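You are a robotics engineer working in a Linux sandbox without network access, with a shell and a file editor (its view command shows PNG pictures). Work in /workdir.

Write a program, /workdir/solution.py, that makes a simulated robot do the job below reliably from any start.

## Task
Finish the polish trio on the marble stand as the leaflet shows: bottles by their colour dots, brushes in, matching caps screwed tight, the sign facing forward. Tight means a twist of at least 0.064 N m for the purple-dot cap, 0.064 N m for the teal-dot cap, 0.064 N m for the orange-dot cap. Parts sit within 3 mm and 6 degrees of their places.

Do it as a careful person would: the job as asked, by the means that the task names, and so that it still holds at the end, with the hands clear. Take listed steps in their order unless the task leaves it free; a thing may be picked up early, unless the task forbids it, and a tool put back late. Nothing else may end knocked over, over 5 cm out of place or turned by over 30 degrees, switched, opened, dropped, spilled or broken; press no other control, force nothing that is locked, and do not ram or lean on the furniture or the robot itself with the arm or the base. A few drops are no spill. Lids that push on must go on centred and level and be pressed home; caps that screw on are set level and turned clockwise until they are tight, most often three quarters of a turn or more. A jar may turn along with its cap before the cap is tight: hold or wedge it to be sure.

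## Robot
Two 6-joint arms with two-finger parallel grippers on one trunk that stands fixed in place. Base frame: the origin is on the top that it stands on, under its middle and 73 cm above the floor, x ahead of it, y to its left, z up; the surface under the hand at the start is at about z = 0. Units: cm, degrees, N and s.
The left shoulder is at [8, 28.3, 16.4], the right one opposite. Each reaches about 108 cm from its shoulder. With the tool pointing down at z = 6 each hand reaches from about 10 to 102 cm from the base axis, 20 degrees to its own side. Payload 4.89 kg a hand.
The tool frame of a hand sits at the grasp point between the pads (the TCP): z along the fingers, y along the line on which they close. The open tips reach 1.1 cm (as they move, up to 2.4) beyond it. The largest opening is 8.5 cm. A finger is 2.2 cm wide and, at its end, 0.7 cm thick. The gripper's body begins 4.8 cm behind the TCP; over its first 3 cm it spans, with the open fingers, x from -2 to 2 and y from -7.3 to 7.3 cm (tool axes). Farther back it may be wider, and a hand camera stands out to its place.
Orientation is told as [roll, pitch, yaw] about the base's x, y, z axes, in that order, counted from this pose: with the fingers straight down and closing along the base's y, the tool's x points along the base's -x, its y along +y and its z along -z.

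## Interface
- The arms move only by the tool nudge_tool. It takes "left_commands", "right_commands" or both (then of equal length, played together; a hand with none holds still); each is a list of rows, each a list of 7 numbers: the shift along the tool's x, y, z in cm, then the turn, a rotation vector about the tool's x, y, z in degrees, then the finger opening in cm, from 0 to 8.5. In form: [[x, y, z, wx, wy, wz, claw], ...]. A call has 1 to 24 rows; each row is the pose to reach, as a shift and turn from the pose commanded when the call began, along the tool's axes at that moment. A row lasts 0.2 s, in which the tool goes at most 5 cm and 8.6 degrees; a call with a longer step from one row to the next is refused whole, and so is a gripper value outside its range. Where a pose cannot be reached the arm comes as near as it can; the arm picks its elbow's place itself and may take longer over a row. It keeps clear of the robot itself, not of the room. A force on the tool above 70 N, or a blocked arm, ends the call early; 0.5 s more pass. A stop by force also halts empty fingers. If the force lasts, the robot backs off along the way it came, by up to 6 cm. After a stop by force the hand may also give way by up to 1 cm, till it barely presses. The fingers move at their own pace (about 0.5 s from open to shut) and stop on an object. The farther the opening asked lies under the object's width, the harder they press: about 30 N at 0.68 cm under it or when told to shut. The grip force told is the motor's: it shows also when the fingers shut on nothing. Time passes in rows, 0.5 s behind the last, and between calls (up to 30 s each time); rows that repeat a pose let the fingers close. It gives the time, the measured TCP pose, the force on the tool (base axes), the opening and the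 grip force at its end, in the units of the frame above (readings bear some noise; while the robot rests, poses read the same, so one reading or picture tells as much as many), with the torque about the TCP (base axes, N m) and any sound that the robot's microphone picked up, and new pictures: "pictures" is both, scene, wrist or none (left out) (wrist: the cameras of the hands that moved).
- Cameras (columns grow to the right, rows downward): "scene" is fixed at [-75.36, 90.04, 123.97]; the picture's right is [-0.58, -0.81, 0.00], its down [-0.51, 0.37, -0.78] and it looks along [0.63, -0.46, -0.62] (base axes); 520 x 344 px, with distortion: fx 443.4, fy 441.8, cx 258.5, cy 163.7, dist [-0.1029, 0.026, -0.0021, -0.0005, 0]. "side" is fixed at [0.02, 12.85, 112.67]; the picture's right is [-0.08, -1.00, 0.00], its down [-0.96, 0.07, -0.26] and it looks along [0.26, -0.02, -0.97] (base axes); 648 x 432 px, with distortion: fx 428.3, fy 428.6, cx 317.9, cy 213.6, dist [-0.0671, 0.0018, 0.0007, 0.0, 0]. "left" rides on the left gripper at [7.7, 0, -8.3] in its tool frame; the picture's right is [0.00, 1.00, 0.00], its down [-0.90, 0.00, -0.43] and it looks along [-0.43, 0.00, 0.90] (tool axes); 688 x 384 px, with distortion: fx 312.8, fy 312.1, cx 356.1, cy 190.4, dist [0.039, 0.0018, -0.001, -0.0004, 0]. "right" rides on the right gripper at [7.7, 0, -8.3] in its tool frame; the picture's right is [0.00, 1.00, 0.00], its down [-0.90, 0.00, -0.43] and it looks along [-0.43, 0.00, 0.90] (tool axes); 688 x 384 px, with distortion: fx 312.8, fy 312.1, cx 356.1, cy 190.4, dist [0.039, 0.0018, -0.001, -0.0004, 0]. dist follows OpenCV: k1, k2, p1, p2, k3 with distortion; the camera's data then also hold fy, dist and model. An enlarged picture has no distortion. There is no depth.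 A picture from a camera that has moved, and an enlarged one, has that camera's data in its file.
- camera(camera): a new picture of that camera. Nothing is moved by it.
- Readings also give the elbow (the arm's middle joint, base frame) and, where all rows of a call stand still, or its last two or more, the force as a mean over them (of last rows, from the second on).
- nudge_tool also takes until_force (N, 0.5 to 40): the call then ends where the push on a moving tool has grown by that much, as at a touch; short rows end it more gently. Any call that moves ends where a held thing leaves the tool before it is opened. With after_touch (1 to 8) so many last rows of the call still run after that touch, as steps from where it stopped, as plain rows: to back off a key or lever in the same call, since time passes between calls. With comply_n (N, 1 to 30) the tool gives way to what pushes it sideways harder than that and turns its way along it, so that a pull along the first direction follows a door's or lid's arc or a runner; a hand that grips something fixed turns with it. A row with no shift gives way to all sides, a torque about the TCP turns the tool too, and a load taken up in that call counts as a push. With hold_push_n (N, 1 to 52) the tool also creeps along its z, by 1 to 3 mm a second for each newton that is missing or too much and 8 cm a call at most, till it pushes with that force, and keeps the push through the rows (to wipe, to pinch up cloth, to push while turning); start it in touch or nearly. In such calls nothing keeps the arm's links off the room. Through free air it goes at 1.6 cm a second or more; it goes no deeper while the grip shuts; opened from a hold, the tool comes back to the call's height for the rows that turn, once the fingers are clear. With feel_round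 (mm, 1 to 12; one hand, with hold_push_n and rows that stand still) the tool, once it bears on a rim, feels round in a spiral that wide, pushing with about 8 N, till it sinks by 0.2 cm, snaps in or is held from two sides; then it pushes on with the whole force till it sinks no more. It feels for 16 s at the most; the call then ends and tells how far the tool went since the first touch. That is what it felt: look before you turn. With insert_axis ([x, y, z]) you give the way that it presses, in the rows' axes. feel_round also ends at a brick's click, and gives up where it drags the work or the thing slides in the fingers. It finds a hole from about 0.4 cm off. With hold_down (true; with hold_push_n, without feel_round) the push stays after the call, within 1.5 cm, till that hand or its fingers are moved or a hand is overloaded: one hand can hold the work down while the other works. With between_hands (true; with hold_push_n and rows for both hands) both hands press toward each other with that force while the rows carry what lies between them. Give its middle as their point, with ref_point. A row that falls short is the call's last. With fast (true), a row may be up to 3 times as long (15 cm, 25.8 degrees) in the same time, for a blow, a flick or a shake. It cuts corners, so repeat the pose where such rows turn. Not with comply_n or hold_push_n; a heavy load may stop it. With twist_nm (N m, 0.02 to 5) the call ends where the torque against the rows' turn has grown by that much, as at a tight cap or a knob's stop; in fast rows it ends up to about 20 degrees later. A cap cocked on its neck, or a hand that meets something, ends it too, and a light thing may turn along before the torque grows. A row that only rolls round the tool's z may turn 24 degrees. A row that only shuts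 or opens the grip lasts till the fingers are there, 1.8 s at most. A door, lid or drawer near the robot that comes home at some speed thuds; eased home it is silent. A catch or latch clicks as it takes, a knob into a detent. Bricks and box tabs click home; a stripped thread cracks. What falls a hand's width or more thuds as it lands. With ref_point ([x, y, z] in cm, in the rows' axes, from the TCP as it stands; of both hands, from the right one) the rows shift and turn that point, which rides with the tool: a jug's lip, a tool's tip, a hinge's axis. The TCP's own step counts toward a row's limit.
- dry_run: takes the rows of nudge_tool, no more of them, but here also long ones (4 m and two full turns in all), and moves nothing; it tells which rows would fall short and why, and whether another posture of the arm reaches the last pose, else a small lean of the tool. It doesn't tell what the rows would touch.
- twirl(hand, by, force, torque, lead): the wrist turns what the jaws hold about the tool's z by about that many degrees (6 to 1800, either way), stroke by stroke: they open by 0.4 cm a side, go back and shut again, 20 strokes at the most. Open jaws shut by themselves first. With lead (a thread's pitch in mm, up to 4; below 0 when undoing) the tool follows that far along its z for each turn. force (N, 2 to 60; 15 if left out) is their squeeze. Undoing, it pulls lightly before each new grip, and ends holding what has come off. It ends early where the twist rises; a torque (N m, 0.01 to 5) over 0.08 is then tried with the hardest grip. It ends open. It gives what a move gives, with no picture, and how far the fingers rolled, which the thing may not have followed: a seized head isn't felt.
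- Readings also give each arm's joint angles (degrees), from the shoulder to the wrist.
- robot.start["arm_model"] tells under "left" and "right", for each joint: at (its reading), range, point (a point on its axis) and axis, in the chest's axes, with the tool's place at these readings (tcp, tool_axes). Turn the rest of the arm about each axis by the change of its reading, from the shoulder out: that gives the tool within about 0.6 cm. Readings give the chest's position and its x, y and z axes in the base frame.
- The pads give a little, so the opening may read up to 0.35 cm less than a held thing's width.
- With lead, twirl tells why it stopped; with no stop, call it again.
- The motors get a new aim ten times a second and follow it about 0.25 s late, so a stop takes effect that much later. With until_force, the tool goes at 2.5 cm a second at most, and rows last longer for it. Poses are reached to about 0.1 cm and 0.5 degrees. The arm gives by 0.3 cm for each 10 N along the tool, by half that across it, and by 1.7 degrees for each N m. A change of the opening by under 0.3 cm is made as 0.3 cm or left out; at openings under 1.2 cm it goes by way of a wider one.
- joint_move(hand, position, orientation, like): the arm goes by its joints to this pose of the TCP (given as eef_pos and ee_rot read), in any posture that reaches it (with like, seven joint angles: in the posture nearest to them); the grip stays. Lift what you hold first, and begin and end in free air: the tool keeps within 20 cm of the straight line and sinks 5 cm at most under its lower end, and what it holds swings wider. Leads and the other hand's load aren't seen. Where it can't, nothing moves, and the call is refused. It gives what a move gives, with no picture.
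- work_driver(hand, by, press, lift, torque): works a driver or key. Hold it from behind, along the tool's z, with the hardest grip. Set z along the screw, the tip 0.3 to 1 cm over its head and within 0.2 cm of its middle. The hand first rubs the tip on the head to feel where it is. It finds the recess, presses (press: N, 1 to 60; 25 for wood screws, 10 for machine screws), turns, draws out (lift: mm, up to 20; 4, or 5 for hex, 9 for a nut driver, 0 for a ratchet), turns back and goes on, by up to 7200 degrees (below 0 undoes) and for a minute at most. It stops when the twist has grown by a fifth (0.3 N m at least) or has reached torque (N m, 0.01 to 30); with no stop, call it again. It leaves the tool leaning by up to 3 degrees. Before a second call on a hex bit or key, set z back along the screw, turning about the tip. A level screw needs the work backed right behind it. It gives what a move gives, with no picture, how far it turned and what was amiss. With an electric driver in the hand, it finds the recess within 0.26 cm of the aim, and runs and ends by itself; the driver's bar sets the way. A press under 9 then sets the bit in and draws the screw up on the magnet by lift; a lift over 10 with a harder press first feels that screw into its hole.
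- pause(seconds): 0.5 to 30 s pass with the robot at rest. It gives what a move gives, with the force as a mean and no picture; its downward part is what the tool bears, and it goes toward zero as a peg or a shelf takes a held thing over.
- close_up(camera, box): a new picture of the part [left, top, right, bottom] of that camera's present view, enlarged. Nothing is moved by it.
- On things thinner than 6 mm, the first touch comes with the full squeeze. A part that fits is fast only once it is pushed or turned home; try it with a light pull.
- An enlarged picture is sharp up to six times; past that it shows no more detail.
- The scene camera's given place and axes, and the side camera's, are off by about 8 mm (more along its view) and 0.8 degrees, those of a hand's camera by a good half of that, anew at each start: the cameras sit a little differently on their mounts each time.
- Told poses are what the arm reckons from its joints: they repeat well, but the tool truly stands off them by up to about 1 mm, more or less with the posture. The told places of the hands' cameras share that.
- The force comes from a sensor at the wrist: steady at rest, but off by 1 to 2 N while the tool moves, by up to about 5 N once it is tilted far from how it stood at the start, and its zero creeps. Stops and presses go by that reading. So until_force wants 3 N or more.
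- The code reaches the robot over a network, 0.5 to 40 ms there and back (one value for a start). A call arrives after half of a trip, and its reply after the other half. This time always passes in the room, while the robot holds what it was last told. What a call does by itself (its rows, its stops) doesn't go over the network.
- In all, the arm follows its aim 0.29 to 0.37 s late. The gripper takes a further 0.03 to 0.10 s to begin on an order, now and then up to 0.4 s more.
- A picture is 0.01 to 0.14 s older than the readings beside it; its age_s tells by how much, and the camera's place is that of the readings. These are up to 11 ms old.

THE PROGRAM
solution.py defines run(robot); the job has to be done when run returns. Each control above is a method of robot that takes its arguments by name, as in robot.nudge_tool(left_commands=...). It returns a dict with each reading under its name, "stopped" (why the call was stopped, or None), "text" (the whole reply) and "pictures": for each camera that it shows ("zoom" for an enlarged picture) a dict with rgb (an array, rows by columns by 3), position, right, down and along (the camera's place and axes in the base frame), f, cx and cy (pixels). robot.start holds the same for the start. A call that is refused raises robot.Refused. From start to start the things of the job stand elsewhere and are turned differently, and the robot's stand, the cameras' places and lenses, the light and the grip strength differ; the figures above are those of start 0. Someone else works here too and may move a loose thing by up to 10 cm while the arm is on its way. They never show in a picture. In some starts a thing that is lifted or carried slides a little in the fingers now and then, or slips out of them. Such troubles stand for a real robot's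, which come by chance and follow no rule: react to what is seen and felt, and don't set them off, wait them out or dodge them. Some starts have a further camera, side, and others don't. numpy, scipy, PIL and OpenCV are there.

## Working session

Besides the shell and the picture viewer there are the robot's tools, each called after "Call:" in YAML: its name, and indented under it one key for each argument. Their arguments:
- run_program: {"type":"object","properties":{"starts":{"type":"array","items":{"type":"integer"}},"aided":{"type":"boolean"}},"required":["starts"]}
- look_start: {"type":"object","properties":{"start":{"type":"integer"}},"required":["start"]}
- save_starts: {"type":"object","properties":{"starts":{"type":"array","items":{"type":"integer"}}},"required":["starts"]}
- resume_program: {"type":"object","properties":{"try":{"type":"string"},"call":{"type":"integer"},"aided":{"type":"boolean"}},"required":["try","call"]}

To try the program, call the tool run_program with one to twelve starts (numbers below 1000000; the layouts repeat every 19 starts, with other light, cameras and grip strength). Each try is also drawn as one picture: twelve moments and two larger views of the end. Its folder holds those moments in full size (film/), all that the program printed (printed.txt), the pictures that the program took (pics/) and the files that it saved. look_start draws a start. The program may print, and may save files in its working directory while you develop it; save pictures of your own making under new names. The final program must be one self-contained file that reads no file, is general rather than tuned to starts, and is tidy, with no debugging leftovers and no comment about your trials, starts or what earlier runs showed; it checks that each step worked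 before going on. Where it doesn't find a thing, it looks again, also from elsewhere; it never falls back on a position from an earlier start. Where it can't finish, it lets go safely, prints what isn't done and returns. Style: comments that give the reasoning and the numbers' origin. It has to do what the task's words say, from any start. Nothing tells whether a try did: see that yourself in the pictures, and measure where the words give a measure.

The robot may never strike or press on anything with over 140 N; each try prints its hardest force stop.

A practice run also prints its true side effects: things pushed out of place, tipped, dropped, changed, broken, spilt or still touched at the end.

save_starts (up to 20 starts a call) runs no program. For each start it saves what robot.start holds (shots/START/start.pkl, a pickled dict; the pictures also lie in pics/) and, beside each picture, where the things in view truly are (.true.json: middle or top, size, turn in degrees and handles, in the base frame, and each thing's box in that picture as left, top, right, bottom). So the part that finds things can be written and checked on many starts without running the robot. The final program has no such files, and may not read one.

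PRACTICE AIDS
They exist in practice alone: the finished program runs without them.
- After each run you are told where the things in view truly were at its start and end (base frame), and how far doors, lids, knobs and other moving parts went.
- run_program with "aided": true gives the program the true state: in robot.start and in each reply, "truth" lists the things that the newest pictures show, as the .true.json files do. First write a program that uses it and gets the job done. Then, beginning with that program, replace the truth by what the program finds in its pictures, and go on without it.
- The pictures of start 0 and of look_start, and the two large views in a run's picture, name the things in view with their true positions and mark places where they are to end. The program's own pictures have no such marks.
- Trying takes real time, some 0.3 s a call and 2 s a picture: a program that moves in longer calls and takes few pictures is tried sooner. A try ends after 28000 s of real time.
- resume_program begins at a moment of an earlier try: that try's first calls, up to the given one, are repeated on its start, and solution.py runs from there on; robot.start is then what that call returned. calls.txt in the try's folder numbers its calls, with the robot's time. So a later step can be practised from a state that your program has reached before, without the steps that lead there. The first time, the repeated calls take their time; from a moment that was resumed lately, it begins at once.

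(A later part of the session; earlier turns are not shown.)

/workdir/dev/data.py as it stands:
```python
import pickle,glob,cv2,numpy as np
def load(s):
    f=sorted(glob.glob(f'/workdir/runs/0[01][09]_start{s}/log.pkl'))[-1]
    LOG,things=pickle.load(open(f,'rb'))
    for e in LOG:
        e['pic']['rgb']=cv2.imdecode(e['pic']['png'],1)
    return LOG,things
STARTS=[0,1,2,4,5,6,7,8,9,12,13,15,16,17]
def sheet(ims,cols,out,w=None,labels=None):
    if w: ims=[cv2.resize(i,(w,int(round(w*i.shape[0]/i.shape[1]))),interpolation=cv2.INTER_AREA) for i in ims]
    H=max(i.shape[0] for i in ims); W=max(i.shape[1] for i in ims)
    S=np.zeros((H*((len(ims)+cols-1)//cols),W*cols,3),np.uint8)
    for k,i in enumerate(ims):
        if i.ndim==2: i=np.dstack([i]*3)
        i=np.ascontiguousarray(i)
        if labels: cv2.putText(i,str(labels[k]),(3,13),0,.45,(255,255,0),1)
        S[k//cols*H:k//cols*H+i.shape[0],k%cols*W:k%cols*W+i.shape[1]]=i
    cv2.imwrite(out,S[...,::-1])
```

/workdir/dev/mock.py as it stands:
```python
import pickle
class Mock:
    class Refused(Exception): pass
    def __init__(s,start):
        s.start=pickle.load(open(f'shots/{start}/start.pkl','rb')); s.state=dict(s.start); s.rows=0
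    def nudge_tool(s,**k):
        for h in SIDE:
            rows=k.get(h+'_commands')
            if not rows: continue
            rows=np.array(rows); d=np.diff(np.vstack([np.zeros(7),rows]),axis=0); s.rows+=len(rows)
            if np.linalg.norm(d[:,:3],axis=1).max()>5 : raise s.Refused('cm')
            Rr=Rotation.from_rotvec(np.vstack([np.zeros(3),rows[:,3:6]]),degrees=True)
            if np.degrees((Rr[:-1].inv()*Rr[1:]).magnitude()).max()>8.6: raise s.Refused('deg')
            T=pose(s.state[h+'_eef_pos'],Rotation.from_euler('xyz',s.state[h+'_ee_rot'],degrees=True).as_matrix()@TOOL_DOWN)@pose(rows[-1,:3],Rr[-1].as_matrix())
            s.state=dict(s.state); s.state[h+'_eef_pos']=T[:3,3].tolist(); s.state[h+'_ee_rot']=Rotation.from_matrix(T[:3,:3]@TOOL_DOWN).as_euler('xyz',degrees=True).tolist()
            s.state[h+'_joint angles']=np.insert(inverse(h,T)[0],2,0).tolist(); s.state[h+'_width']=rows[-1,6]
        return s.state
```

```bash
cd /workdir; cat dev/src/75_* dev/src/80_*
```

```text
# ---------------------------------------------------------------------------------------------
# Planning: one grasp that is free both where the part is and where it is to go.
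# ---------------------------------------------------------------------------------------------
# Where a part may go: for each hand a stack of level frames, and a merit for each frame; the
# attitudes that the part may have in them; and entry, bare and lean as for a Kind.
Goal = namedtuple("Goal", "name frames merits attitudes entry bare lean")
Plan = namedtuple("Plan", "score goal hand grasp width opening sidestep target")
MAX_LEAN = 61  # further over, the gripper's body meets the table
FINGER_MARGIN = 0.12  # parts and fixtures are measured to about 1 mm
APPROACH, RETREAT, RELEASE_GAP, SKIM = 7.0, 6.0, 0.5, 0.3
SIDE_GAPS = np.array([0, 0.35, 0.6, 1.0])  # between a pad and the part on the way in
# Where the middle of the contact surface may lie, across the pad and behind its tip.
PAD_OFFSETS = grid(np.arange(-6, 7) * 0.2, [0], -np.arange(-4, 14) * 0.15)


def lift_height(part, at, entry):
    """How far to raise a part from a pose: out of any hole, and above all loose things."""
    lowest = placed(at, part.points)[:, 2].min()
    return max(entry + 0.5, LOOSE_HEIGHT - lowest) + TRAVEL_MARGIN + LOAD_SLACK


def way_out(room, part):
    """The level sidestep, made SKIM cm up, after which a part can be lifted freely. One that
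    lies under the rack's bar would hook the rack; one that sits in a hole has to go straight."""
    if part.slotted:
        return np.zeros(3)
    points = placed(part.at, part.points)

    def space(offsets):
        return room.space(points + offsets[..., None, :], [part])

    ways = turn(Z, np.arange(0, 360, 22.5))[:, :, 0]
    sidesteps = np.vstack([np.zeros(3), *np.multiply.outer([0.5, 1, 1.5, 2, 3], ways)])
    sliding = space(sidesteps[:, None] * np.linspace(0.2, 1, 5)[:, None] + SKIM * Z)
    rubs = (sliding < np.minimum(space(np.zeros(3)), FINGER_MARGIN) - 0.05).any((1, 2))
    rising = space(sidesteps[:, None] + np.outer(np.arange(0.5, 9), Z)).min((1, 2))
    length = np.linalg.norm(sidesteps, axis=1)
    return sidesteps[np.argmax(np.minimum(rising, 0.3) - 0.06 * length - 99 * rubs * length)]


def best_grasp(room, part, grip, axes, attitude, bare):
    """For given tool axes, the best place of the pads on the part: score, the tool's pose in the
    part's frame, and the opening to come in with. None if the fingers have no room."""
    middle, tip = grip.contact.mean(0), tip_reach(grip.width)
    on_pad = (grip.contact - middle) @ axes + PAD_OFFSETS[:, None]
    share = ((np.abs(on_pad[..., 0]) < 1.0) & (on_pad[..., 2] < -0.05)
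             & (on_pad[..., 2] > -3.6)).mean(1)
    grasps = pose(middle - (PAD_OFFSETS + tip * Z) @ axes.T, axes)
    fingers = np.concatenate(finger_bulk(grip.width))
    # At the goal the fingers stay above the table, or above the rim of what the part goes into.
    headroom = (carried(attitude @ grasps, fingers) @ [0, 0, 1, -1]).min(1) - bare
    good = (share > 0.25) & (headroom > FINGER_MARGIN)
    if not good.any():
        return None
    share, grasps, headroom = share[good], grasps[good], headroom[good]
    jaws = np.array([carried(part.at @ grasps, np.concatenate(finger_bulk(grip.width + 2 * side)))
                     for side in SIDE_GAPS])
    free = np.minimum.accumulate(room.ball_gap(jaws, [part]))[1:]
    score = (2 * np.minimum(share, 0.55) + 0.3 * share - 0.15 * np.abs(PAD_OFFSETS[good, 0])
             + 1.5 * np.minimum(free, 0.4) + np.minimum(headroom, 0.4)
             + np.minimum(ball_gap(jaws[1:], ARM_FEET) - SURE_SELF_MARGIN, 0)
             + 0.4 * SIDE_GAPS[1:, None] - 99 * (free < FINGER_MARGIN))
    side, best = np.unravel_index(score.argmax(), score.shape)
    if score[side, best] < 0:
        return None
    return score[side, best], grasps[best], grip.width + 2 * SIDE_GAPS[side + 1]


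def complete(rig, part, plan, attitude):
    """Checks a plan's grasp for the whole arm and chooses its target. None if there is none."""
    goal, hand, grasp, width = plan.goal, plan.hand, plan.grasp, plan.width

    def free(tools, opening):
        return rig.clearance(hand, inverse(hand, tools), opening, skip=[part])

    def risk(tools):
        """That the robot halts short of its own body."""
        to_self = rig.gaps(hand, inverse(hand, tools), plan.opening)[1]
        return 0.6 * np.maximum(SURE_SELF_MARGIN - to_self, 0)

    pick, height = part.at @ grasp, lift_height(part, part.at, part.kind.entry)
    lifted = shifted(pick, plan.sidestep + np.outer(np.linspace(SKIM, height, 5), Z))
    least = min(free(backed(pick, np.linspace(0, APPROACH, 6)), plan.opening).min(),
                free(lifted, width).min())
    if least < FINGER_MARGIN:
        return None
    start = inverse(hand, lifted[-1])[0]
    targets, score = goal.frames[hand] @ attitude, goal.merits.copy()
    tools = targets @ grasp
    hovers = shifted(tools, Z * lift_height(part, targets[0], goal.entry))
    for poses, opening in ((tools, width + 2 * RELEASE_GAP), (hovers, width),
                           (backed(tools, RETREAT), width + 2 * RELEASE_GAP)):
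        alive = np.flatnonzero(score > -9)
        room = free(poses[alive], opening)
        score[alive] += np.where(room > FINGER_MARGIN, 0.3 * np.minimum(room, 1.5), -99)
    score[alive] -= risk(tools[alive]) + risk(pick)
    ends = inverse(hand, hovers)
    # Short ways are best, and a wrist with room to roll both ways.
    score -= np.nan_to_num(np.abs(ends - start).max(1) / 400
                           + np.maximum(np.abs(ends[:, 5]) - 90, 0) / 100)
    for best in np.argsort(-score)[:3]:
        if score[best] > -9 and rig.route(hand, start, ends[best], width, part.load(grasp),
                                          [part]) is not None:
            return plan._replace(score=plan.score + score[best] + min(least, 0.5),
                                 target=targets[best])
    return None


def find_plan(rig, part, goal, hands):
    """The best way to bring a part to a goal, or None. It shuns what has failed before."""
    if not (goal.merits > -9).any():
        return None
    options, sidestep = [], way_out(rig.room, part)
    for grip in part.kind.grips:
        for axes in grip.axes[lean(part.at[:3, :3] @ grip.axes) < MAX_LEAN]:
            attitude = goal.attitudes[lean(goal.attitudes[:, :3, :3] @ axes).argmin()]
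            leans = np.array([lean(at[:3, :3] @ axes) for at in (part.at, attitude)])
            found = leans[1] < goal.lean and best_grasp(rig.room, part, grip, axes, attitude,
                                                        goal.bare)
            if found:
                # Jaws that close on a slope shove the part along the table.
                slope = abs((part.at[:3, :3] @ axes)[2, 1])
                tried = sum(np.exp(-(cm / 6) ** 2 - (degrees / 30) ** 2) for cm, degrees in (
                    gap(part.at @ found[1], tool) for _, tool in part.failures))
                score = found[0] - leans.sum() / 120 - slope - 0.8 * tried
                options.append((Plan(score, goal, None, found[1], grip.width, found[2], sidestep,
                                     None), attitude))
    # An arm reckons a little wrong, so the one that measured the part fits it best.
    favour = {hand: 0.5 * (hand == part.hand) - 0.3 * sum(hand == used for used, _ in part.failures)
              for hand in hands}
    plans = []
    for option, attitude in sorted(options, key=lambda pair: -pair[0].score):
        plans += filter(None, [
            complete(rig, part, option._replace(hand=hand, score=option.score + favour[hand]),
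                     attitude) for hand in hands])
        if len(plans) >= 8 and any(plan.hand == part.hand for plan in plans) or len(plans) >= 16:
            break
    return max(plans, key=lambda plan: plan.score, default=None)


def free_places(room, stand, part):
    """Spots on the table and the boards with room all round, those near the stand first."""
    spots = grid(np.arange(10, stand[0, 3] + 8, 2.0), np.arange(-30, 31, 2.0), [0])
    ring = rings((0, 2.6, 2))[::5]
    floors = np.array([[room.support(point) for point in spot + ring] for spot in spots])
    spots[:, 2] = floors[:, 0]
    space = room.space(spots + Z, [part, "rack board", "sign board"])
    score = np.minimum(space, 7) - np.linalg.norm(spots - stand[:3, 3], axis=1) / 10
    score[(np.ptp(floors, axis=1) > 0) | (spots[:, 2] > 1) | (space < 3.5)] = -99
    chosen = []
    while len(chosen) < 10 and score.max() > -99:
        chosen.append(spots[score.argmax()])
        score[np.linalg.norm(spots - chosen[-1], axis=1) < 4.5] = -99
    return np.reshape(chosen, (-1, 3))


def resting_goal(rig, stand, part, lying):
    """A free place on which to put a part down for a new grasp, standing or lying."""
    kind, turns = part.kind, turn(Z, np.arange(0, 360, 30))
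    frames = pose(free_places(rig.room, stand, part)[:, None], turns).reshape(-1, 4, 4)
    merits = -0.03 * (np.arange(len(frames)) // len(turns))
    attitudes = pose()[None]
    if lying:
        attitudes = (pose(Z * kind.half[0], turn(Y, 90) @ turn(Z, np.arange(0, 360, kind.step)))
                     @ pose(-Z * kind.half[2]))
        # Its top then points along the frame's x. To stand it up next, a hand has to come in
        # slanting from that side, with its camera underneath.
        tools = frames @ pose([2, 0, 3.5], turn(Y, 33) @ turn(Z, 180) @ TOOL_DOWN)
        room = np.max([np.min([rig.clearance(hand, inverse(hand, backed(tools, cm)), 5, skip=[part])
                               for cm in (0, APPROACH)], 0) for hand in SIDE], 0)
        merits += np.where(room > 0.5, np.minimum(room, 1), -99)
    return Goal("lay down" if lying else "stand up", dict.fromkeys(SIDE, frames), merits,
                attitudes, 0, 0, MAX_LEAN)


# ---------------------------------------------------------------------------------------------
# Looking: where to hold the camera, and what is known of the table.
# ---------------------------------------------------------------------------------------------
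AIM = 19.0  # degrees from the fingers: what is looked at shows a little above their tips
CLOSE = 21.0  # cm: about 15 pixels of the camera to a cm, and the fingers stay 10 cm up
# Wide views for the left hand (mirrored for the right): x, y, slant, azimuth, from 46 cm.
SURVEY = [(27, 22, -6, 0), (27, 2, -6, 0), (13, 4, 4, -80), (20, -15, 14, -90)]


def viewpoints(target, distance, slant, azimuth):
    """Tool poses from which the camera sees the target, slant degrees from straight above."""
    axes = turn(Z, azimuth) @ turn(Y, AIM - np.asarray(slant, float)) @ TOOL_DOWN
    ahead = np.multiply.outer(distance, turn(Y, -AIM) @ Z) + CAMERA_PLACE
    return pose(target - (axes @ ahead[..., None])[..., 0], axes)


class Scout:
    def __init__(self, rig):
        self.rig, self.room = rig, rig.room
        self.eyes = {hand: Eye() for hand in SIDE}
        self.stands = {}  # the stand's pose as each arm reckons it
        self.dots = None  # their colours, from the robot's right to its left
        self.rack = self.holder = None  # the poses of their boards
        self.parts = []

    def note(self, part):
        if part not in self.parts:
            self.parts.append(part)
        self.room.boxes[part] = part.box

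    def forget(self, part):
        self.parts = [other for other in self.parts if other is not part]
        self.room.boxes.pop(part, None)

    def known(self, kind):
        return [part for part in self.parts if part.kind is kind]

    def picture(self, hand, target=None, size=None, skip=()):
        """A whole picture, or an enlarged one that is size cm wide at the target."""
        rig, tool = self.rig, self.rig.tool(hand)
        if target is None:
            view = View(rig.call("camera", camera=hand)["pictures"][hand], self.eyes[hand])
        else:
            lens = rig.robot.start["pictures"][hand]
            frame = np.array(lens["rgb"].shape[1::-1])
            camera = tool @ pose(CAMERA_PLACE, turn(Y, -CAMERA_SLANT) @ turn(Z, 90))
            local = (target - camera[:3, 3]) @ camera[:3, :3]
            half = frame / 2 * np.clip(size * lens["f"] / local[2] / frame[0], 1 / 6, 1)
            middle = np.clip([lens["cx"], lens["cy"]] + lens["f"] * local[:2] / local[2],
                             half, frame - half)
            box = np.r_[middle - half, middle + half].round().astype(int).tolist()
            view = View(rig.call("close_up", camera=hand, box=box)["pictures"]["zoom"],
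                        self.eyes[hand])
            view.boxes = self.room.near(target, 9, skip)
        links = np.concatenate([forward(hand, rig.joints(hand))[1][0],
                                arm_bulk(OTHER[hand], rig.joints(OTHER[hand]), OPEN)])
        view.cover_robot(tool, rig.width(hand), links)
        return view

    def close_view(self, hand, part):
        return self.picture(hand, part.middle, 27 if part.kind is SIGN else 15, [part])

    def vantage(self, hand, target, distances, slants, skip):
        """The tool poses from which a hand's camera has a clear view of the target, their joint
        angles, and the directions from the target to the camera."""
        tools = viewpoints(target, *grid(distances, slants, np.arange(0, 360, 15)).T)
        joints = inverse(hand, tools)
        cameras = placed(tools, CAMERA_PLACE[None])[:, 0]
        sight = np.linspace(target + 2.5 * unit(cameras - target), cameras, 20, axis=1)
        robot = np.concatenate([MAST] + [forward(arm, PARK_JOINTS)[1][0, :5] for arm in SIDE])
        good = ((self.rig.clearance(hand, joints, self.rig.width(hand)) > TRAVEL_MARGIN)
                & (self.room.distance(sight, skip, table=False).min(1) > 0.7)
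                & (ball_gap(balls(sight, 1.5), robot) > 0))
        return tools[good], joints[good], unit(cameras - target)[good]

    def look(self, hand, target, size, count, distances=(CLOSE,), slants=(19, 32, 45), skip=(),
             facing=None, earlier=()):
        """Up to count pictures of the target from directions that differ from each other and
        from those of earlier views; with facing, only from that side."""
        tools, joints, ways = self.vantage(hand, target, distances, slants, skip)
        left = np.ones(len(tools), bool) if facing is None else ways @ facing > 0.4
        views = []
        while len(views) < count and left.any():
            taken = [unit(view.camera[:3, 3] - target) for view in [*earlier, *views]]
            apart = np.degrees(np.arccos(np.minimum(ways @ np.reshape(taken, (-1, 3)).T, 1)))
            score = (apart.min(1, initial=45) - 8 * ways[:, 2]
                     - np.abs(joints - self.rig.joints(hand)).max(1) / 12)
            best = np.where(left, score, -np.inf).argmax()
            left[best] = False
            try:
                self.rig.travel(hand, tools[best])
            except Setback:
                continue
            views.append(self.picture(hand, target, size, skip))
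        return views

    def best_hand(self, target, skip=()):
        """The hand with the most vantage points; changing hands takes time."""
        return max(SIDE, key=lambda hand: (1.3 if hand == self.rig.active else 1) * len(
            self.vantage(hand, target, [CLOSE], [19, 32, 45], skip)[0]))

    def survey(self, jitter=0.0):
        """Wide views of all of the table, from both hands; with jitter (cm), from new places."""
        views = []
        for hand in sorted(SIDE, key=lambda hand: hand != self.rig.active):
            for x, y, slant, azimuth in SURVEY + jitter * self.rig.random.normal(size=(4, 4)):
                target = np.array([x, y * SIDE[hand], 0])
                try:
                    self.rig.travel(hand, viewpoints(target, 46, slant, azimuth * SIDE[hand]))
                except Setback:
                    continue
                views.append(self.picture(hand))
        return views

    def find_stand(self, views):
        """Finds the stand in wide views, then calibrates both cameras on its dots."""
        for eye in self.eyes.values():
            eye.balance([view for view in views if view.eye is eye] or views)
        found = [dots for dots in map(find_dots, views) if dots]
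        agreed = [sum(gap(dots[2], other[2])[0] < 2.5 for other in found) for dots in found]
        if max(agreed, default=0) < 2:
            raise Setback("the stand was not seen")
        self.dots, _, rough = found[np.argmax(agreed)]
        self.room.furnish(rough)
        for hand in sorted(SIDE, key=lambda hand: hand != self.rig.active):
            self.measure_stand(hand, rough)
        self.room.furnish(self.stands[hand])

    def measure_stand(self, hand, rough):
        sightings, middle, before = [], placed(rough, DOTS)[1], self.stands.get(hand)
        for distance in (25, 25, 25, 34, 25, 34, 25, 30, 28, 32):
            for view in self.look(hand, middle, 25, 1, [distance], (0, 19, 32, 45), ["unseen"],
                                  earlier=[view for view, _ in sightings]):
                dots = find_dots(view)
                if dots and dots[0] == self.dots and gap(dots[2], rough)[0] < 4:
                    sightings.append((view, dots[1]))
            if len(sightings) >= 5:
                self.stands[hand], misfit = calibrate(self.eyes[hand], sightings)
                if misfit < 0.06:
                    break
        if hand not in self.stands:
            raise Setback(f"the {hand} camera could not be calibrated")
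        for part in self.parts:  # if the stand has been moved, so has all that is on it
            if part.hand == hand and box_distance(np.r_[part.middle[:2], 1],
                                                  before, STAND_HALF) < 0:
                part.at = self.stands[hand] @ np.linalg.inv(before) @ part.at
                self.note(part)

    def find_fixtures(self, views):
        """The rack and the holder. At first their brushes and sign tell them apart."""
        ends = [board @ pose(axes=turn(Z, end)) for board in find_boards(views) for end in (0, 180)]
        if len(ends) < 4:
            raise Setback("the boards were not seen")
        if self.rack is None:
            self.rack = max(ends, key=lambda end: rack_evidence(views, end))
            self.holder, sign = max(
                ((end, sign) for end in ends if gap(end, self.rack)[0] > 1
                 for sign in sign_homes(end)), key=lambda pair: sign_evidence(views, pair[1]))
            for kind, at in [(SIGN, sign), *((BRUSH, at) for at in brush_homes(self.rack))]:
                self.note(Part(kind, None, at))
        else:
            self.rack, self.holder = (min(ends, key=lambda end: np.dot(gap(end, old), [1, 0.1]))
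                                      for old in (self.rack, self.holder))
        self.room.boxes.pop("unseen", None)
        self.room.boxes.update({
            "rack board": (self.rack @ pose(Z * BOARD_HALF[2]), BOARD_HALF),
            "sign board": (self.holder @ pose(Z * BOARD_HALF[2]), BOARD_HALF),
            "rack": (self.rack @ pose([RACK_X, 0, RACK_HALF[2]]), RACK_HALF),
            "holder": (self.holder @ pose([HOLDER_X, 0, HOLDER_HALF[2]]), HOLDER_HALF)})

    def inspect(self, part, hand=None):
        """Measures a part from close by. If it is not there, it is forgotten."""
        self.note(part)
        skip = [part]
        target = placed(part.at, part.kind.pieces[0].points).mean(0)
        hand = hand or self.best_hand(target, skip)
        if part.kind is SIGN:
            how = dict(size=27, distances=[28], slants=(32, 45), facing=-part.at[:3, 0])
        else:
            how = dict(size=15)
        views, margin, trial = [], -1, part
        for count in (3, 1, 1):  # more views unless it is clearly there or clearly not
            views += self.look(hand, target, count=count, skip=skip, earlier=views, **how)
            if len(views) < 2:
                continue
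            trial = copy.copy(part)
            margin = trial.fit(views, self.room.support(target)) - part.kind.least_match
            if margin < -0.15 or margin > 0.15 and (trial.colour or part.kind is not CAP):
                break
        self.forget(part)
        if margin < 0 or any(np.linalg.norm(other.middle - trial.middle) < 0.7
                             for other in self.known(part.kind)):
            return False
        part.at, part.colour, part.hand = trial.at, trial.colour, hand
        self.note(part)
        return True

    def search(self, kind, views, homes=()):
        """Looks closely at the given poses and then at the likeliest ones in wide views, till all
        of a kind are known."""
        for colour in COLOURS if kind is BOTTLE else [None]:
            def missing():
                have = [part for part in self.known(kind) if colour in (None, part.colour)]
                return len(have) < (1 if colour else kind.count)

            if missing():
                likely = [at for at in likely_poses(views, kind, colour, self.stands["left"])
                          if self.room.distance(placed(at, kind.half[None] * Z), table=False) > -0.3]
                for at in [*homes, *likely[:4 if colour else 6]]:
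                    part = Part(kind, colour, at)
                    if missing() and not any(box_distance(part.middle, *other.box) < 0.4
                                             for other in self.known(kind)):
                        self.inspect(part)

    def map_clutter(self, views):
        """Whatever has a colour or is black, and is none of the known things, is in the way."""
        masks = [view.open.copy() for view in views]
        for view, mask in zip(views, masks):
            for at, half in self.room.boxes.values():
                if half.max() < 20:
                    view.cover(mask, corners(at, half, 0.25))
        points = MAP + 1.7 * Z
        taken = np.maximum(vote(views, "gaudy", points, masks), vote(views, "dark", points, masks))
        taken = ndimage.binary_closing(ndimage.binary_opening(taken > 0.5), iterations=3)
        self.room.clutter = (ndimage.distance_transform_edt(~taken) - 0.5) * CELL
```

```bash
cd /workdir; cat dev/src/85_* dev/src/90_*; cat dev/plan_test.py; cat dev/lib.py; ls runs | tail -30
```

```text
# ---------------------------------------------------------------------------------------------
# Handling: taking a part, putting it down, screwing a cap on.
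# ---------------------------------------------------------------------------------------------
TOUCH = 5.0  # N: the force reading wanders by 1 to 2 N while the tool moves
# Rows in cm. A stop comes 0.35 s late and the arm gives 0.03 cm per N, so creeping ends a touch
# at about 11 N and the guarded pace at about 23 N.
CREEP, GUARDED = 0.1, 0.3
SQUEEZE = 0.7  # cm under the width: the full 30 N
LONGEST_SLIDE = 2.2  # cm: the pads overlap a part by about this much
TWIST = 0.12  # N m: about twice what is asked
PITCH = 2.0  # mm, of the caps' thread


class Handler:
    def __init__(self, scout):
        self.scout, self.rig = scout, scout.rig

    def holds(self, hand, width):
        """Whether the fingers rest on something of that width; the pads give by up to 0.35 cm."""
        return -min(0.35, width / 2) < self.rig.width(hand) - width < 0.2

    def check_hold(self, plan):
        if not self.holds(plan.hand, plan.width):
            raise Setback("it has slipped in the fingers or out of them")

    def let_go(self, hand, width):
        self.rig.fingers(hand, width + 2 * RELEASE_GAP)
        self.rig.load[hand] = EMPTY
        self.rig.line(hand, backed(self.rig.tool(hand), RETREAT), 1.0)

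    def clasp(self, hand, tool, width, opening):
        """From APPROACH cm behind a tool pose: goes in and shuts the fingers on something of
        that width. Otherwise it comes out again."""
        rig = self.rig
        try:
            if rig.line(hand, tool, GUARDED, until_force=TOUCH):
                raise Setback("the fingers met something")
            rig.settle(hand, tool)
            rig.fingers(hand, width - SQUEEZE)
            if not self.holds(hand, width):
                raise Setback(f"the fingers shut to {rig.width(hand)} cm, not {width} cm")
        except Setback:
            rig.fingers(hand, max(opening, rig.width(hand)))
            rig.line(hand, backed(tool, APPROACH), 1.0)
            raise

    def pick(self, part, plan):
        rig, hand, tool = self.rig, plan.hand, part.at @ plan.grasp
        rig.take_turn(hand)
        rig.fingers(hand, plan.opening)
        rig.travel(hand, backed(tool, APPROACH))
        if not part.stays(self.scout.close_view(hand, part)):
            raise Setback("it is no longer where it was")
        self.clasp(hand, tool, plan.width, plan.opening)
        self.scout.forget(part)
        rig.load[hand] = part.load(plan.grasp)
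        if part.kind is CAP and part.at[2, 3] > CAP_TIGHT_Z - 1:
            self.unscrew(part, plan)
        start = rig.tool(hand)
        way = [SKIM * Z, SKIM * Z + plan.sidestep] if plan.sidestep.any() else []
        for shift in way + [plan.sidestep + Z * lift_height(part, part.at, part.kind.entry)]:
            stopped = rig.line(hand, shifted(start, shift), 0.5, until_force=4 * TOUCH)
            self.check_hold(plan)
            if stopped:
                raise Setback(f"lifting ended early: {stopped}")

    def lower(self, part, plan):
        """Carries the part over its target and down till it rests. Returns how far above the
        planned height the hand then is."""
        rig, hand, tool = self.rig, plan.hand, plan.target @ plan.grasp
        rig.travel(hand, shifted(tool, Z * lift_height(part, plan.target, plan.goal.entry)))
        self.check_hold(plan)
        above = shifted(tool, Z * (plan.goal.entry + 0.8))
        if not rig.line(hand, above, GUARDED, until_force=TOUCH):
            rig.settle(hand, above)
            rig.line(hand, shifted(tool, -0.5 * Z), CREEP, until_force=TOUCH)
        self.check_hold(plan)
        if plan.goal.entry and rig.tool(hand)[2, 3] - tool[2, 3] > 0.25:
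            # The fits leave about 1 mm of play, so a part may catch on a rim.
            rig.play(hand, np.stack([rig.tool(hand)] * 3), hold_push_n=9, feel_round=3,
                     insert_axis=(-Z @ tool[:3, :3]).tolist())
        return rig.tool(hand)[2, 3] - tool[2, 3]

    def screw(self, cap, plan):
        """Turns a cap that has been set on till the twist rises; that takes about 540 degrees."""
        rig, hand, tool = self.rig, plan.hand, plan.target @ plan.grasp
        high = rig.tool(hand)[2, 3] - tool[2, 3]
        if high > 0.4:  # it has slid in the fingers: take it deeper again
            rig.fingers(hand, plan.width + 2 * RELEASE_GAP)
            rig.line(hand, shifted(rig.tool(hand), -high * Z), GUARDED, until_force=TOUCH)
        for _ in range(2):
            stopped = rig.act("twirl", hand=hand, by=720, force=20, torque=TWIST, lead=PITCH)
            if stopped:
                cap.tight = "torque asked" in stopped
                return

    def unscrew(self, cap, plan):
        """Frees a cap that went on badly, so that its bottle does not come up with it."""
        cap.tight = False
        self.rig.act("twirl", hand=plan.hand, by=-720, force=30, torque=2 * TWIST, lead=-PITCH)
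        self.rig.fingers(plan.hand, plan.width - SQUEEZE)

    def put(self, part, plan):
        # The hand ends high if the part has slid in the fingers, but also if it stands on a rim.
        # So it is only let go where it has to be inside its hole.
        high = self.lower(part, plan)
        if high > min(LONGEST_SLIDE, plan.goal.entry - 0.4 if plan.goal.entry else np.inf):
            raise Setback(f"it came to rest {high:.1f} cm too high")
        part.at = plan.target
        if part.kind is CAP and plan.goal.name == "seat":
            self.screw(part, plan)
        self.let_go(plan.hand, plan.width)

    def put_back(self, part, plan):
        """After a setback: sets the part down where it came from, if it is still held."""
        rig, hand = self.rig, plan.hand
        try:
            self.check_hold(plan)
            rig.line(hand, shifted(rig.tool(hand), Z * max(0, 18 - rig.tool(hand)[2, 3])), 0.5,
                     until_force=4 * TOUCH)
            self.lower(part, plan._replace(
                target=shifted(part.at, plan.sidestep),
                goal=plan.goal._replace(entry=part.kind.entry if part.slotted else 0)))
        except Setback:
            if rig.width(hand) > rig.asked[hand] + 0.15:  # nothing is let go in mid-air
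                rig.line(hand, shifted(rig.tool(hand), -rig.tool(hand)[2, 3] * Z), GUARDED,
                         until_force=TOUCH)
        self.let_go(hand, max(plan.width, rig.width(hand)))

    def move(self, part, plan):
        """Afterwards the part's pose tells where to look for it, whatever has happened."""
        try:
            self.pick(part, plan)
            self.put(part, plan)
        except Setback:
            if len(self.rig.load[plan.hand]):
                self.put_back(part, plan)
            raise
        finally:
            self.scout.note(part)

    def square(self, bottle, degrees):
        """Turns a capped bottle in its pocket. It is held by its body, front and back, as turning
        it back by the cap could loosen that."""
        rig, hand, width = self.rig, bottle.hand, BOTTLE.grips[0].width
        tools = bottle.at @ pose(Z * (2.4 + tip_reach(width)), across(90, [0]))
        tools = tools[np.abs(tools[:, 0, 1]) > 0.7]
        tool = tools[rig.clearance(hand, inverse(hand, backed(tools, APPROACH)), OPEN).argmax()]
        rig.take_turn(hand)
        rig.fingers(hand, width + 1.6)
        rig.travel(hand, backed(tool, APPROACH))
        self.clasp(hand, tool, width, width + 1.6)
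        rig.line(hand, pose(tool[:3, 3], turn(Z, degrees) @ tool[:3, :3]))
        self.let_go(hand, width)


# ---------------------------------------------------------------------------------------------
# The job. Pockets are numbered -1, 0, 1 from the robot's right to its left.
# ---------------------------------------------------------------------------------------------
# A part needs three moves at the most: turned, stood up, put in. After four tries without
# progress what is known of the table is in doubt; after sixteen the job is given up.
DOUBT, PATIENCE = 4, 16


class Lost(Setback):
    """Something is not where it was believed to be, so the whole table has to be seen again."""


class Job:
    def __init__(self, robot):
        self.room = Room()
        self.rig = Rig(robot, self.room)
        self.scout = Scout(self.rig)
        self.handler = Handler(self.scout)
        self.straight = set()  # pockets whose bottles have been found straight since capping

    def seat(self, kind, pocket, hand="left"):
        return self.scout.stands[hand] @ pose(kind.seat + Y * DOT_PITCH * pocket)

    def belongs(self, part, pocket):
        return part.colour in (None, self.scout.dots[pocket + 1])

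    def sits(self, part, pocket):
        """Whether a part was last seen in its final place. Pocket, neck and thread allow under
        1 mm of play, and a part that is not home is off by several. The sign can lean in its
        slot, though, so it is held to two thirds of the task's 3 mm."""
        if not (part.hand and self.belongs(part, pocket) and part.tight == (part.kind is CAP)):
            return False
        seat = self.seat(part.kind, pocket, part.hand)
        off = (part.middle - placed(seat, Z[None] * part.kind.half)[0]) @ seat[:3, :3]
        if part.kind is SIGN:
            return abs(off[0]) < 0.2 and np.linalg.norm(off) < 0.4 and gap(part.at, seat)[1] < 6
        if part.kind is CAP:
            off[2] += CAP.seat[2] - CAP_TIGHT_Z
        return np.hypot(*off[:2]) < 0.45 and -0.6 < off[2] < 0.3 and tilt(part.at) < 6

    def seated(self, kind, pocket):
        return next((part for part in self.scout.known(kind) if self.sits(part, pocket)), None)

    def empty(self, kind):
        return [pocket for pocket in (0, -1, 1)[:kind.count] if not self.seated(kind, pocket)]

    def play(self, pocket):
        """How far (cm, level) and by how many degrees a bottle stands off its pocket's middle."""
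        bottle = self.seated(BOTTLE, pocket)
        seat = self.seat(BOTTLE, pocket, bottle.hand)
        return ((bottle.at - seat)[:3, 3] * [1, 1, 0],
                (heading(bottle.at[:3, 0]) - heading(seat[:3, 0]) + 45) % 90 - 45)

    def explore(self):
        """Finds everything. What is known already is checked, but for a brush under a cap."""
        scout, doubted = self.scout, list(self.scout.parts)
        for attempt in range(3):
            views = scout.survey(jitter=3.0 if attempt or doubted else 0)
            try:
                scout.find_stand(views)
                scout.find_fixtures(views)
                break
            except Setback as why:
                print("Looking again:", why)
        if scout.rack is None:
            raise Setback("the stand or the boards were not found")
        self.room.clutter = NO_CLUTTER
        for part in doubted:
            if not (part.kind is BRUSH and any(box_distance(part.middle + 2.5 * Z, *cap.box) < 0
                                               for cap in scout.known(CAP))):
                scout.inspect(part)
        for kind, homes in ((SIGN, sign_homes(scout.holder)), (BOTTLE, []), (CAP, []),
                            (BRUSH, brush_homes(scout.rack))):
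            seats = [self.seat(kind, pocket) for pocket in self.empty(kind)
                     if doubted and kind is not BOTTLE and not self.empty(BOTTLE)]
            scout.search(kind, views, homes + seats)
        scout.map_clutter(views)

    def goal(self, part, pocket, rank):
        """From the best down: its seat; a free place to stand on; one to lie on."""
        kind = part.kind
        if rank == 0:
            off = self.play(pocket)[0] if kind in (BRUSH, CAP) else 0
            turns = pose(axes=turn(Z, np.arange(0, 360, kind.step)))
            frames = {hand: shifted(self.seat(kind, pocket, hand), off) @ turns for hand in SIDE}
            return Goal("seat", frames, np.zeros(len(turns)), pose()[None], kind.entry, kind.bare,
                        kind.seat_lean)
        if kind in (BOTTLE, CAP) or kind is BRUSH and rank == 2 and not part.slotted:
            return resting_goal(self.rig, self.scout.stands["left"], part, lying=rank == 2)
        return None

    def choose(self, kind):
        """The next move for a kind of part: a part, its pocket and a plan. Whatever can go
        straight to its seat goes first, which also makes room for the others."""
        loose = [part for part in self.scout.known(kind)
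                 if not any(self.sits(part, pocket) for pocket in (-1, 0, 1))]
        loose.sort(key=lambda part: len(part.failures))
        for rank, part in itertools.product(range(3), loose):
            for pocket in [pocket for pocket in self.empty(kind) if self.belongs(part, pocket)]:
                seat = self.seat(kind, pocket)[:3, 3] + Z * kind.half[2]
                blocked = any(box_distance(seat, *other.box) < 1.5
                              for other in loose if other is not part)
                if rank == 0 and (blocked or kind is CAP and part.colour is None):
                    continue
                goal = self.goal(part, pocket, rank)
                plan = goal and find_plan(self.rig, part, goal, SIDE)
                if plan:
                    return part, pocket, plan
                if rank > 0:  # the same for every pocket
                    break
        raise Lost(f"no {kind.name} is in reach")

    def advance(self, kind):
        """Makes one move, with a close look before it by the same arm and another after it."""
        part, pocket, plan = self.choose(kind)
        hand = plan.hand
        if part.hand != hand:
            if not self.scout.inspect(part, hand):
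                raise Lost(f"the {part} is no longer where it was")
            plan = self.belongs(part, pocket) and find_plan(self.rig, part, plan.goal, [hand])
            if not plan or self.sits(part, pocket):
                return
        self.straight.discard(pocket if kind is not SIGN else None)
        trouble, tool = None, part.at @ plan.grasp
        try:
            self.handler.move(part, plan)
        except Setback as why:
            trouble = why
        if not self.scout.inspect(part, hand):
            raise Lost(f"the {part} is gone: {trouble or 'it is not where it was put'}")
        if plan.goal.name == "seat" and not self.sits(part, pocket):
            trouble = trouble or "it does not sit in its place"
        if trouble:
            part.failures.append((hand, tool))
            raise Setback(f"the {part}: {trouble}")

    def straighten(self, pocket):
        """Screwing turns a bottle by 5 to 8 degrees in its pocket, and the task allows 6. Its
        angle is measured to about 1.5 degrees."""
        bottle = self.seated(BOTTLE, pocket)
        if not (self.scout.inspect(bottle, self.rig.active) and self.sits(bottle, pocket)):
            raise Lost(f"the {bottle} is not in its pocket")
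        degrees = self.play(pocket)[1]
        if abs(degrees) < 2.5:
            self.straight.add(pocket)
        else:
            self.handler.square(bottle, -degrees)

    def open_steps(self):
        """What is left to do, in the leaflet's order: (in words, how to get on with it)."""
        names = {pocket: f"the {self.scout.dots[pocket + 1]} bottle" for pocket in (0, -1, 1)}
        steps = [(f"the {kind.name} for {names[pocket]}" if kind is not BOTTLE else names[pocket],
                  partial(self.advance, kind))
                 for kind in (BOTTLE, BRUSH, CAP) for pocket in self.empty(kind)]
        # The sign would be in the way of the fingers, so the bottles are straightened before it.
        steps += [(f"straightening {name}", partial(self.straighten, pocket))
                  for pocket, name in names.items() if pocket not in self.straight]
        return steps + [("the sign", partial(self.advance, SIGN))] * len(self.empty(SIGN))

    def work(self):
        """Returns what is left undone, in words."""
        self.rig.rise()
        self.explore()
        fewest, tries = len(self.open_steps()), 0
        while self.open_steps() and tries < PATIENCE:
            lost = False
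            try:
                self.open_steps()[0][1]()
            except Setback as why:
                print("Trying again:", why)
                lost = isinstance(why, Lost)
            tries += 1
            if len(self.open_steps()) < fewest:
                fewest, tries = len(self.open_steps()), 0
            elif lost or tries % DOUBT == 0:
                self.explore()
                tries += 1
        return [words for words, _ in self.open_steps()]


def run(robot):
    job = Job(robot)
    try:
        undone = job.work()
    except Setback as why:
        undone = [f"the whole job, as {why}"]
    try:
        job.rig.park()
    except Setback as why:
        undone.append(f"parking the arm: {why}")
    print("Not done: " + "; ".join(undone) if undone else "The polish trio is finished.")
exec(open('/workdir/dev/lib.py').read())
import re
from mock import Mock
def setup(run):
    L=log(run); J=Job(Mock(0)); R=[e for e in L if e['tag']=='room'][0]
    J.room.boxes.clear(); J.room.clutter=R['clutter'].astype('f4'); sc=J.scout
    for k,b in R['boxes'].items():
        m=re.match(r'(purple|teal|orange)? ?(bottle|cap|brush|sign)\d+',k)
        if m:
            kind=KINDS[m[2]]; p=Part(kind,m[1],b[0]@pose(-Z*kind.half[2])); p.hand='left'; sc.note(p)
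        else: J.room.boxes[k]=b
    st=J.room.boxes['stand'][0]@pose(-Z*1.4); sc.stands=dict(left=st,right=st); sc.dots=list(COLOURS)
    free=[c for c in COLOURS if c not in [p.colour for p in sc.known(CAP)]]
    for p in sc.known(CAP): p.colour=p.colour or free.pop()
    return J
def solve(J,kinds=(BOTTLE,CAP),verbose=True):
    out=[]
    for kind in kinds:
        for _ in range(10):
            if not J.empty(kind): break
            t=time.time()
            try: part,pocket,plan=J.choose(kind)
            except Setback as e: out.append('!!'+str(e)); break
            out.append(f"{part.kind.name[:3]}{(part.colour or ' ')[0]}:{plan.goal.name[:4]}{plan.hand[0]} {lean(part.at@plan.grasp):.0f}/{lean(plan.target@plan.grasp):.0f} o{plan.opening-plan.width:.1f}"+(f" side{np.linalg.norm(plan.sidestep):.1f}" if plan.sidestep.any() else '')+f" {time.time()-t:.0f}s")
            part.at=plan.target; part.hand=plan.hand
            if kind is CAP and plan.goal.name=='seat': part.tight=True; part.at=shifted(part.at,-.3*Z)
            J.scout.note(part)
        else: out.append('!!loop')
    return out
if __name__=='__main__':
    for run in sys.argv[1:]:
        print(run,' | '.join(solve(setup(run))),flush=True)
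import glob,sys,time
sys.path.insert(0,'/workdir/dev')
from data import *
for _f in sorted(glob.glob('/workdir/dev/src/*.py')): exec(compile(open(_f).read(),_f,'exec'))
np.set_printoptions(precision=2,suppress=True,linewidth=170)
def prep(s,verbose=False):
    L,T=load(s); eyes={h:Eye() for h in SIDE}; stands={}
    for e in L: e['v']=View(e['pic'],eyes[e['h']])
    for h in SIDE:
        eyes[h].balance([e['v'] for e in L if e['h']==h and e['tag']=='survey'])
        F=[(e['v'],find_dots(e['v'])) for e in L if e['h']==h and e['tag']=='cal']
        S=[(v,f[1]) for v,f in F if f]
        sv=[find_dots(e['v']) for e in L if e['h']==h and e['tag']=='survey']
        stands[h],m=calibrate(eyes[h],S)
        st=[t for t in T if 'marble' in t['name']][0]
        if verbose: print(s,h[0],''.join('x' if f else '.' for f in sv),len(S),len(F),'white',eyes[h].white,'misfit %.3f'%m,stands[h][:3,3]-(st['centre'][:2]+[0]),'%.2f'%heading(stands[h][:3,0]),eyes[h].error[:3,3],Rotation.from_matrix(eyes[h].error[:3,:3]).as_rotvec(degrees=True))
    return L,T,eyes,stands
def mask_all(L):
    for e in L:
        st=e['state']; h=e['h']
        J={k:np.delete(st[k+'_joint angles'],2) for k in SIDE}
        tool=pose(st[h+'_eef_pos'],Rotation.from_euler('xyz',st[h+'_ee_rot'],degrees=True).as_matrix()@TOOL_DOWN)
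        links=np.concatenate([forward(h,J[h])[1][0],arm_bulk(OTHER[h],J[OTHER[h]],OPEN)])
        e['tool']=tool; e['v'].cover_robot(tool,st[h+'_width'],links)
def draw(v,pieces,at,col=(0,255,0),im=None):
    im=v.rgb.copy() if im is None else im
    for p in pieces:
        f=outline(v,at,p,.12)
        if f:
            for q in f[1]: cv2.circle(im,(int(round(q[0])),int(round(q[1]))),1,col,-1)
    return im
def groups(L,kind):
    G={}
    for e in L:
        if e['tag'][0]==kind: G.setdefault(str(e['tag'][1]),(e['tag'][1],[]))[1].append(e['v'])
    return list(G.values())
def unpack(d):
    v=View.__new__(View); v.eye=Eye(); v.eye.error=d['error']; v.eye.white=d['white']
    v.rgb=cv2.imdecode(d['png'],1); v.open=cv2.imdecode(d['open'],0); v.layers={}
    v.told,v.focal,v.centre,v.boxes=d['told'],d['focal'],d['centre'],d['boxes']; return v
def log(run):
    return pickle.load(open(glob.glob(f'/workdir/runs/{run}*/log.pkl')[0] if '_start' not in run else f'/workdir/runs/{run}/log.pkl','rb'))
KINDS={k.name:k for k in (BOTTLE,BRUSH,CAP,SIGN)}
010_start6
010_start7
011_start0
012_start0
012_start5
013_start5
014_start5
015_start2
015_start5
016_start0
016_start1
016_start13
016_start9
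017_start22
017_start23
017_start25
017_start26
017_start27
017_start28
017_start31
017_start32
017_start34
017_start35
017_start36
017_start37
018_start36
019_start36
020_start36
021_start23
022_start25
```

```bash
cd /workdir; ls runs/022_start25 runs/022_start25/film runs/022_start25/pics | head -80; cat runs/022_start25/printed.txt | head -40; sed -n 28,40p runs/022_start25/calls.txt | cut -c1-250
```

```text
runs/022_start25:
calls.txt
film
film.png
pics
printed.txt
solution.py

runs/022_start25/film:
00_0s.png
01_7s.png
02_14s.png
03_19s.png
04_26s.png
05_31s.png
06_36s.png
07_42s.png
08_50s.png
09_57s.png
10_58s.png
11_58s.png

runs/022_start25/pics:
045_scene.json
045_scene.png
046_side.json
046_side.png
047_right.json
047_right.png
time_s: 57.5
left_eef_pos: [40.6, 12.72, 82.94]
left_ee_rot: [-16.6, -58.8, 28.9]
left_force: [-1.2, 1.0, 1.7]
left_wrist_torque: [-0.02, 0.16, -0.2]
left_width: 8.53
left_grasp_force: 0.1
left_joint angles: [44.9, -0.6, 0.0, 43.0, 87.8, 135.0, 44.7]
left_elbow: [5.19, 41.8, 58.9]
right_eef_pos: [24.71, -3.4, 18.12]
right_ee_rot: [-7.4, -15.2, 58.2]
right_force: [-0.1, 0.0, 0.3]
right_wrist_torque: [0.01, -0.01, 0.01]
right_width: 8.53
right_grasp_force: 0.0
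right_joint angles: [48.8, -12.2, 0.0, 132.0, 135.9, 94.9, -9.1]
right_elbow: [-0.4, -48.3, 57.9]
right joints allow a turn about the tool's z of: [180.0, -160.0]
the right forearm leant on something, up to 25 N
chest position: [0.0, 0.01, 16.39]
chest axes: [[1.0, 0.0, 0.0], [0.0, 1.0, 0.0], [0.0, 0.0, 1.0]]
stops so far: 1
stopped in row 10 (right hand): the arm was blocked; the commanded pose is now the measured one
28 47.0 s nudge_tool
29 47.0 s close_up
30 50.0 s nudge_tool
31 50.0 s close_up
32 54.4 s nudge_tool
33 54.4 s close_up
34 57.5 s nudge_tool
35 57.5 s camera
36 57.5 s camera
37 57.6 s camera
```

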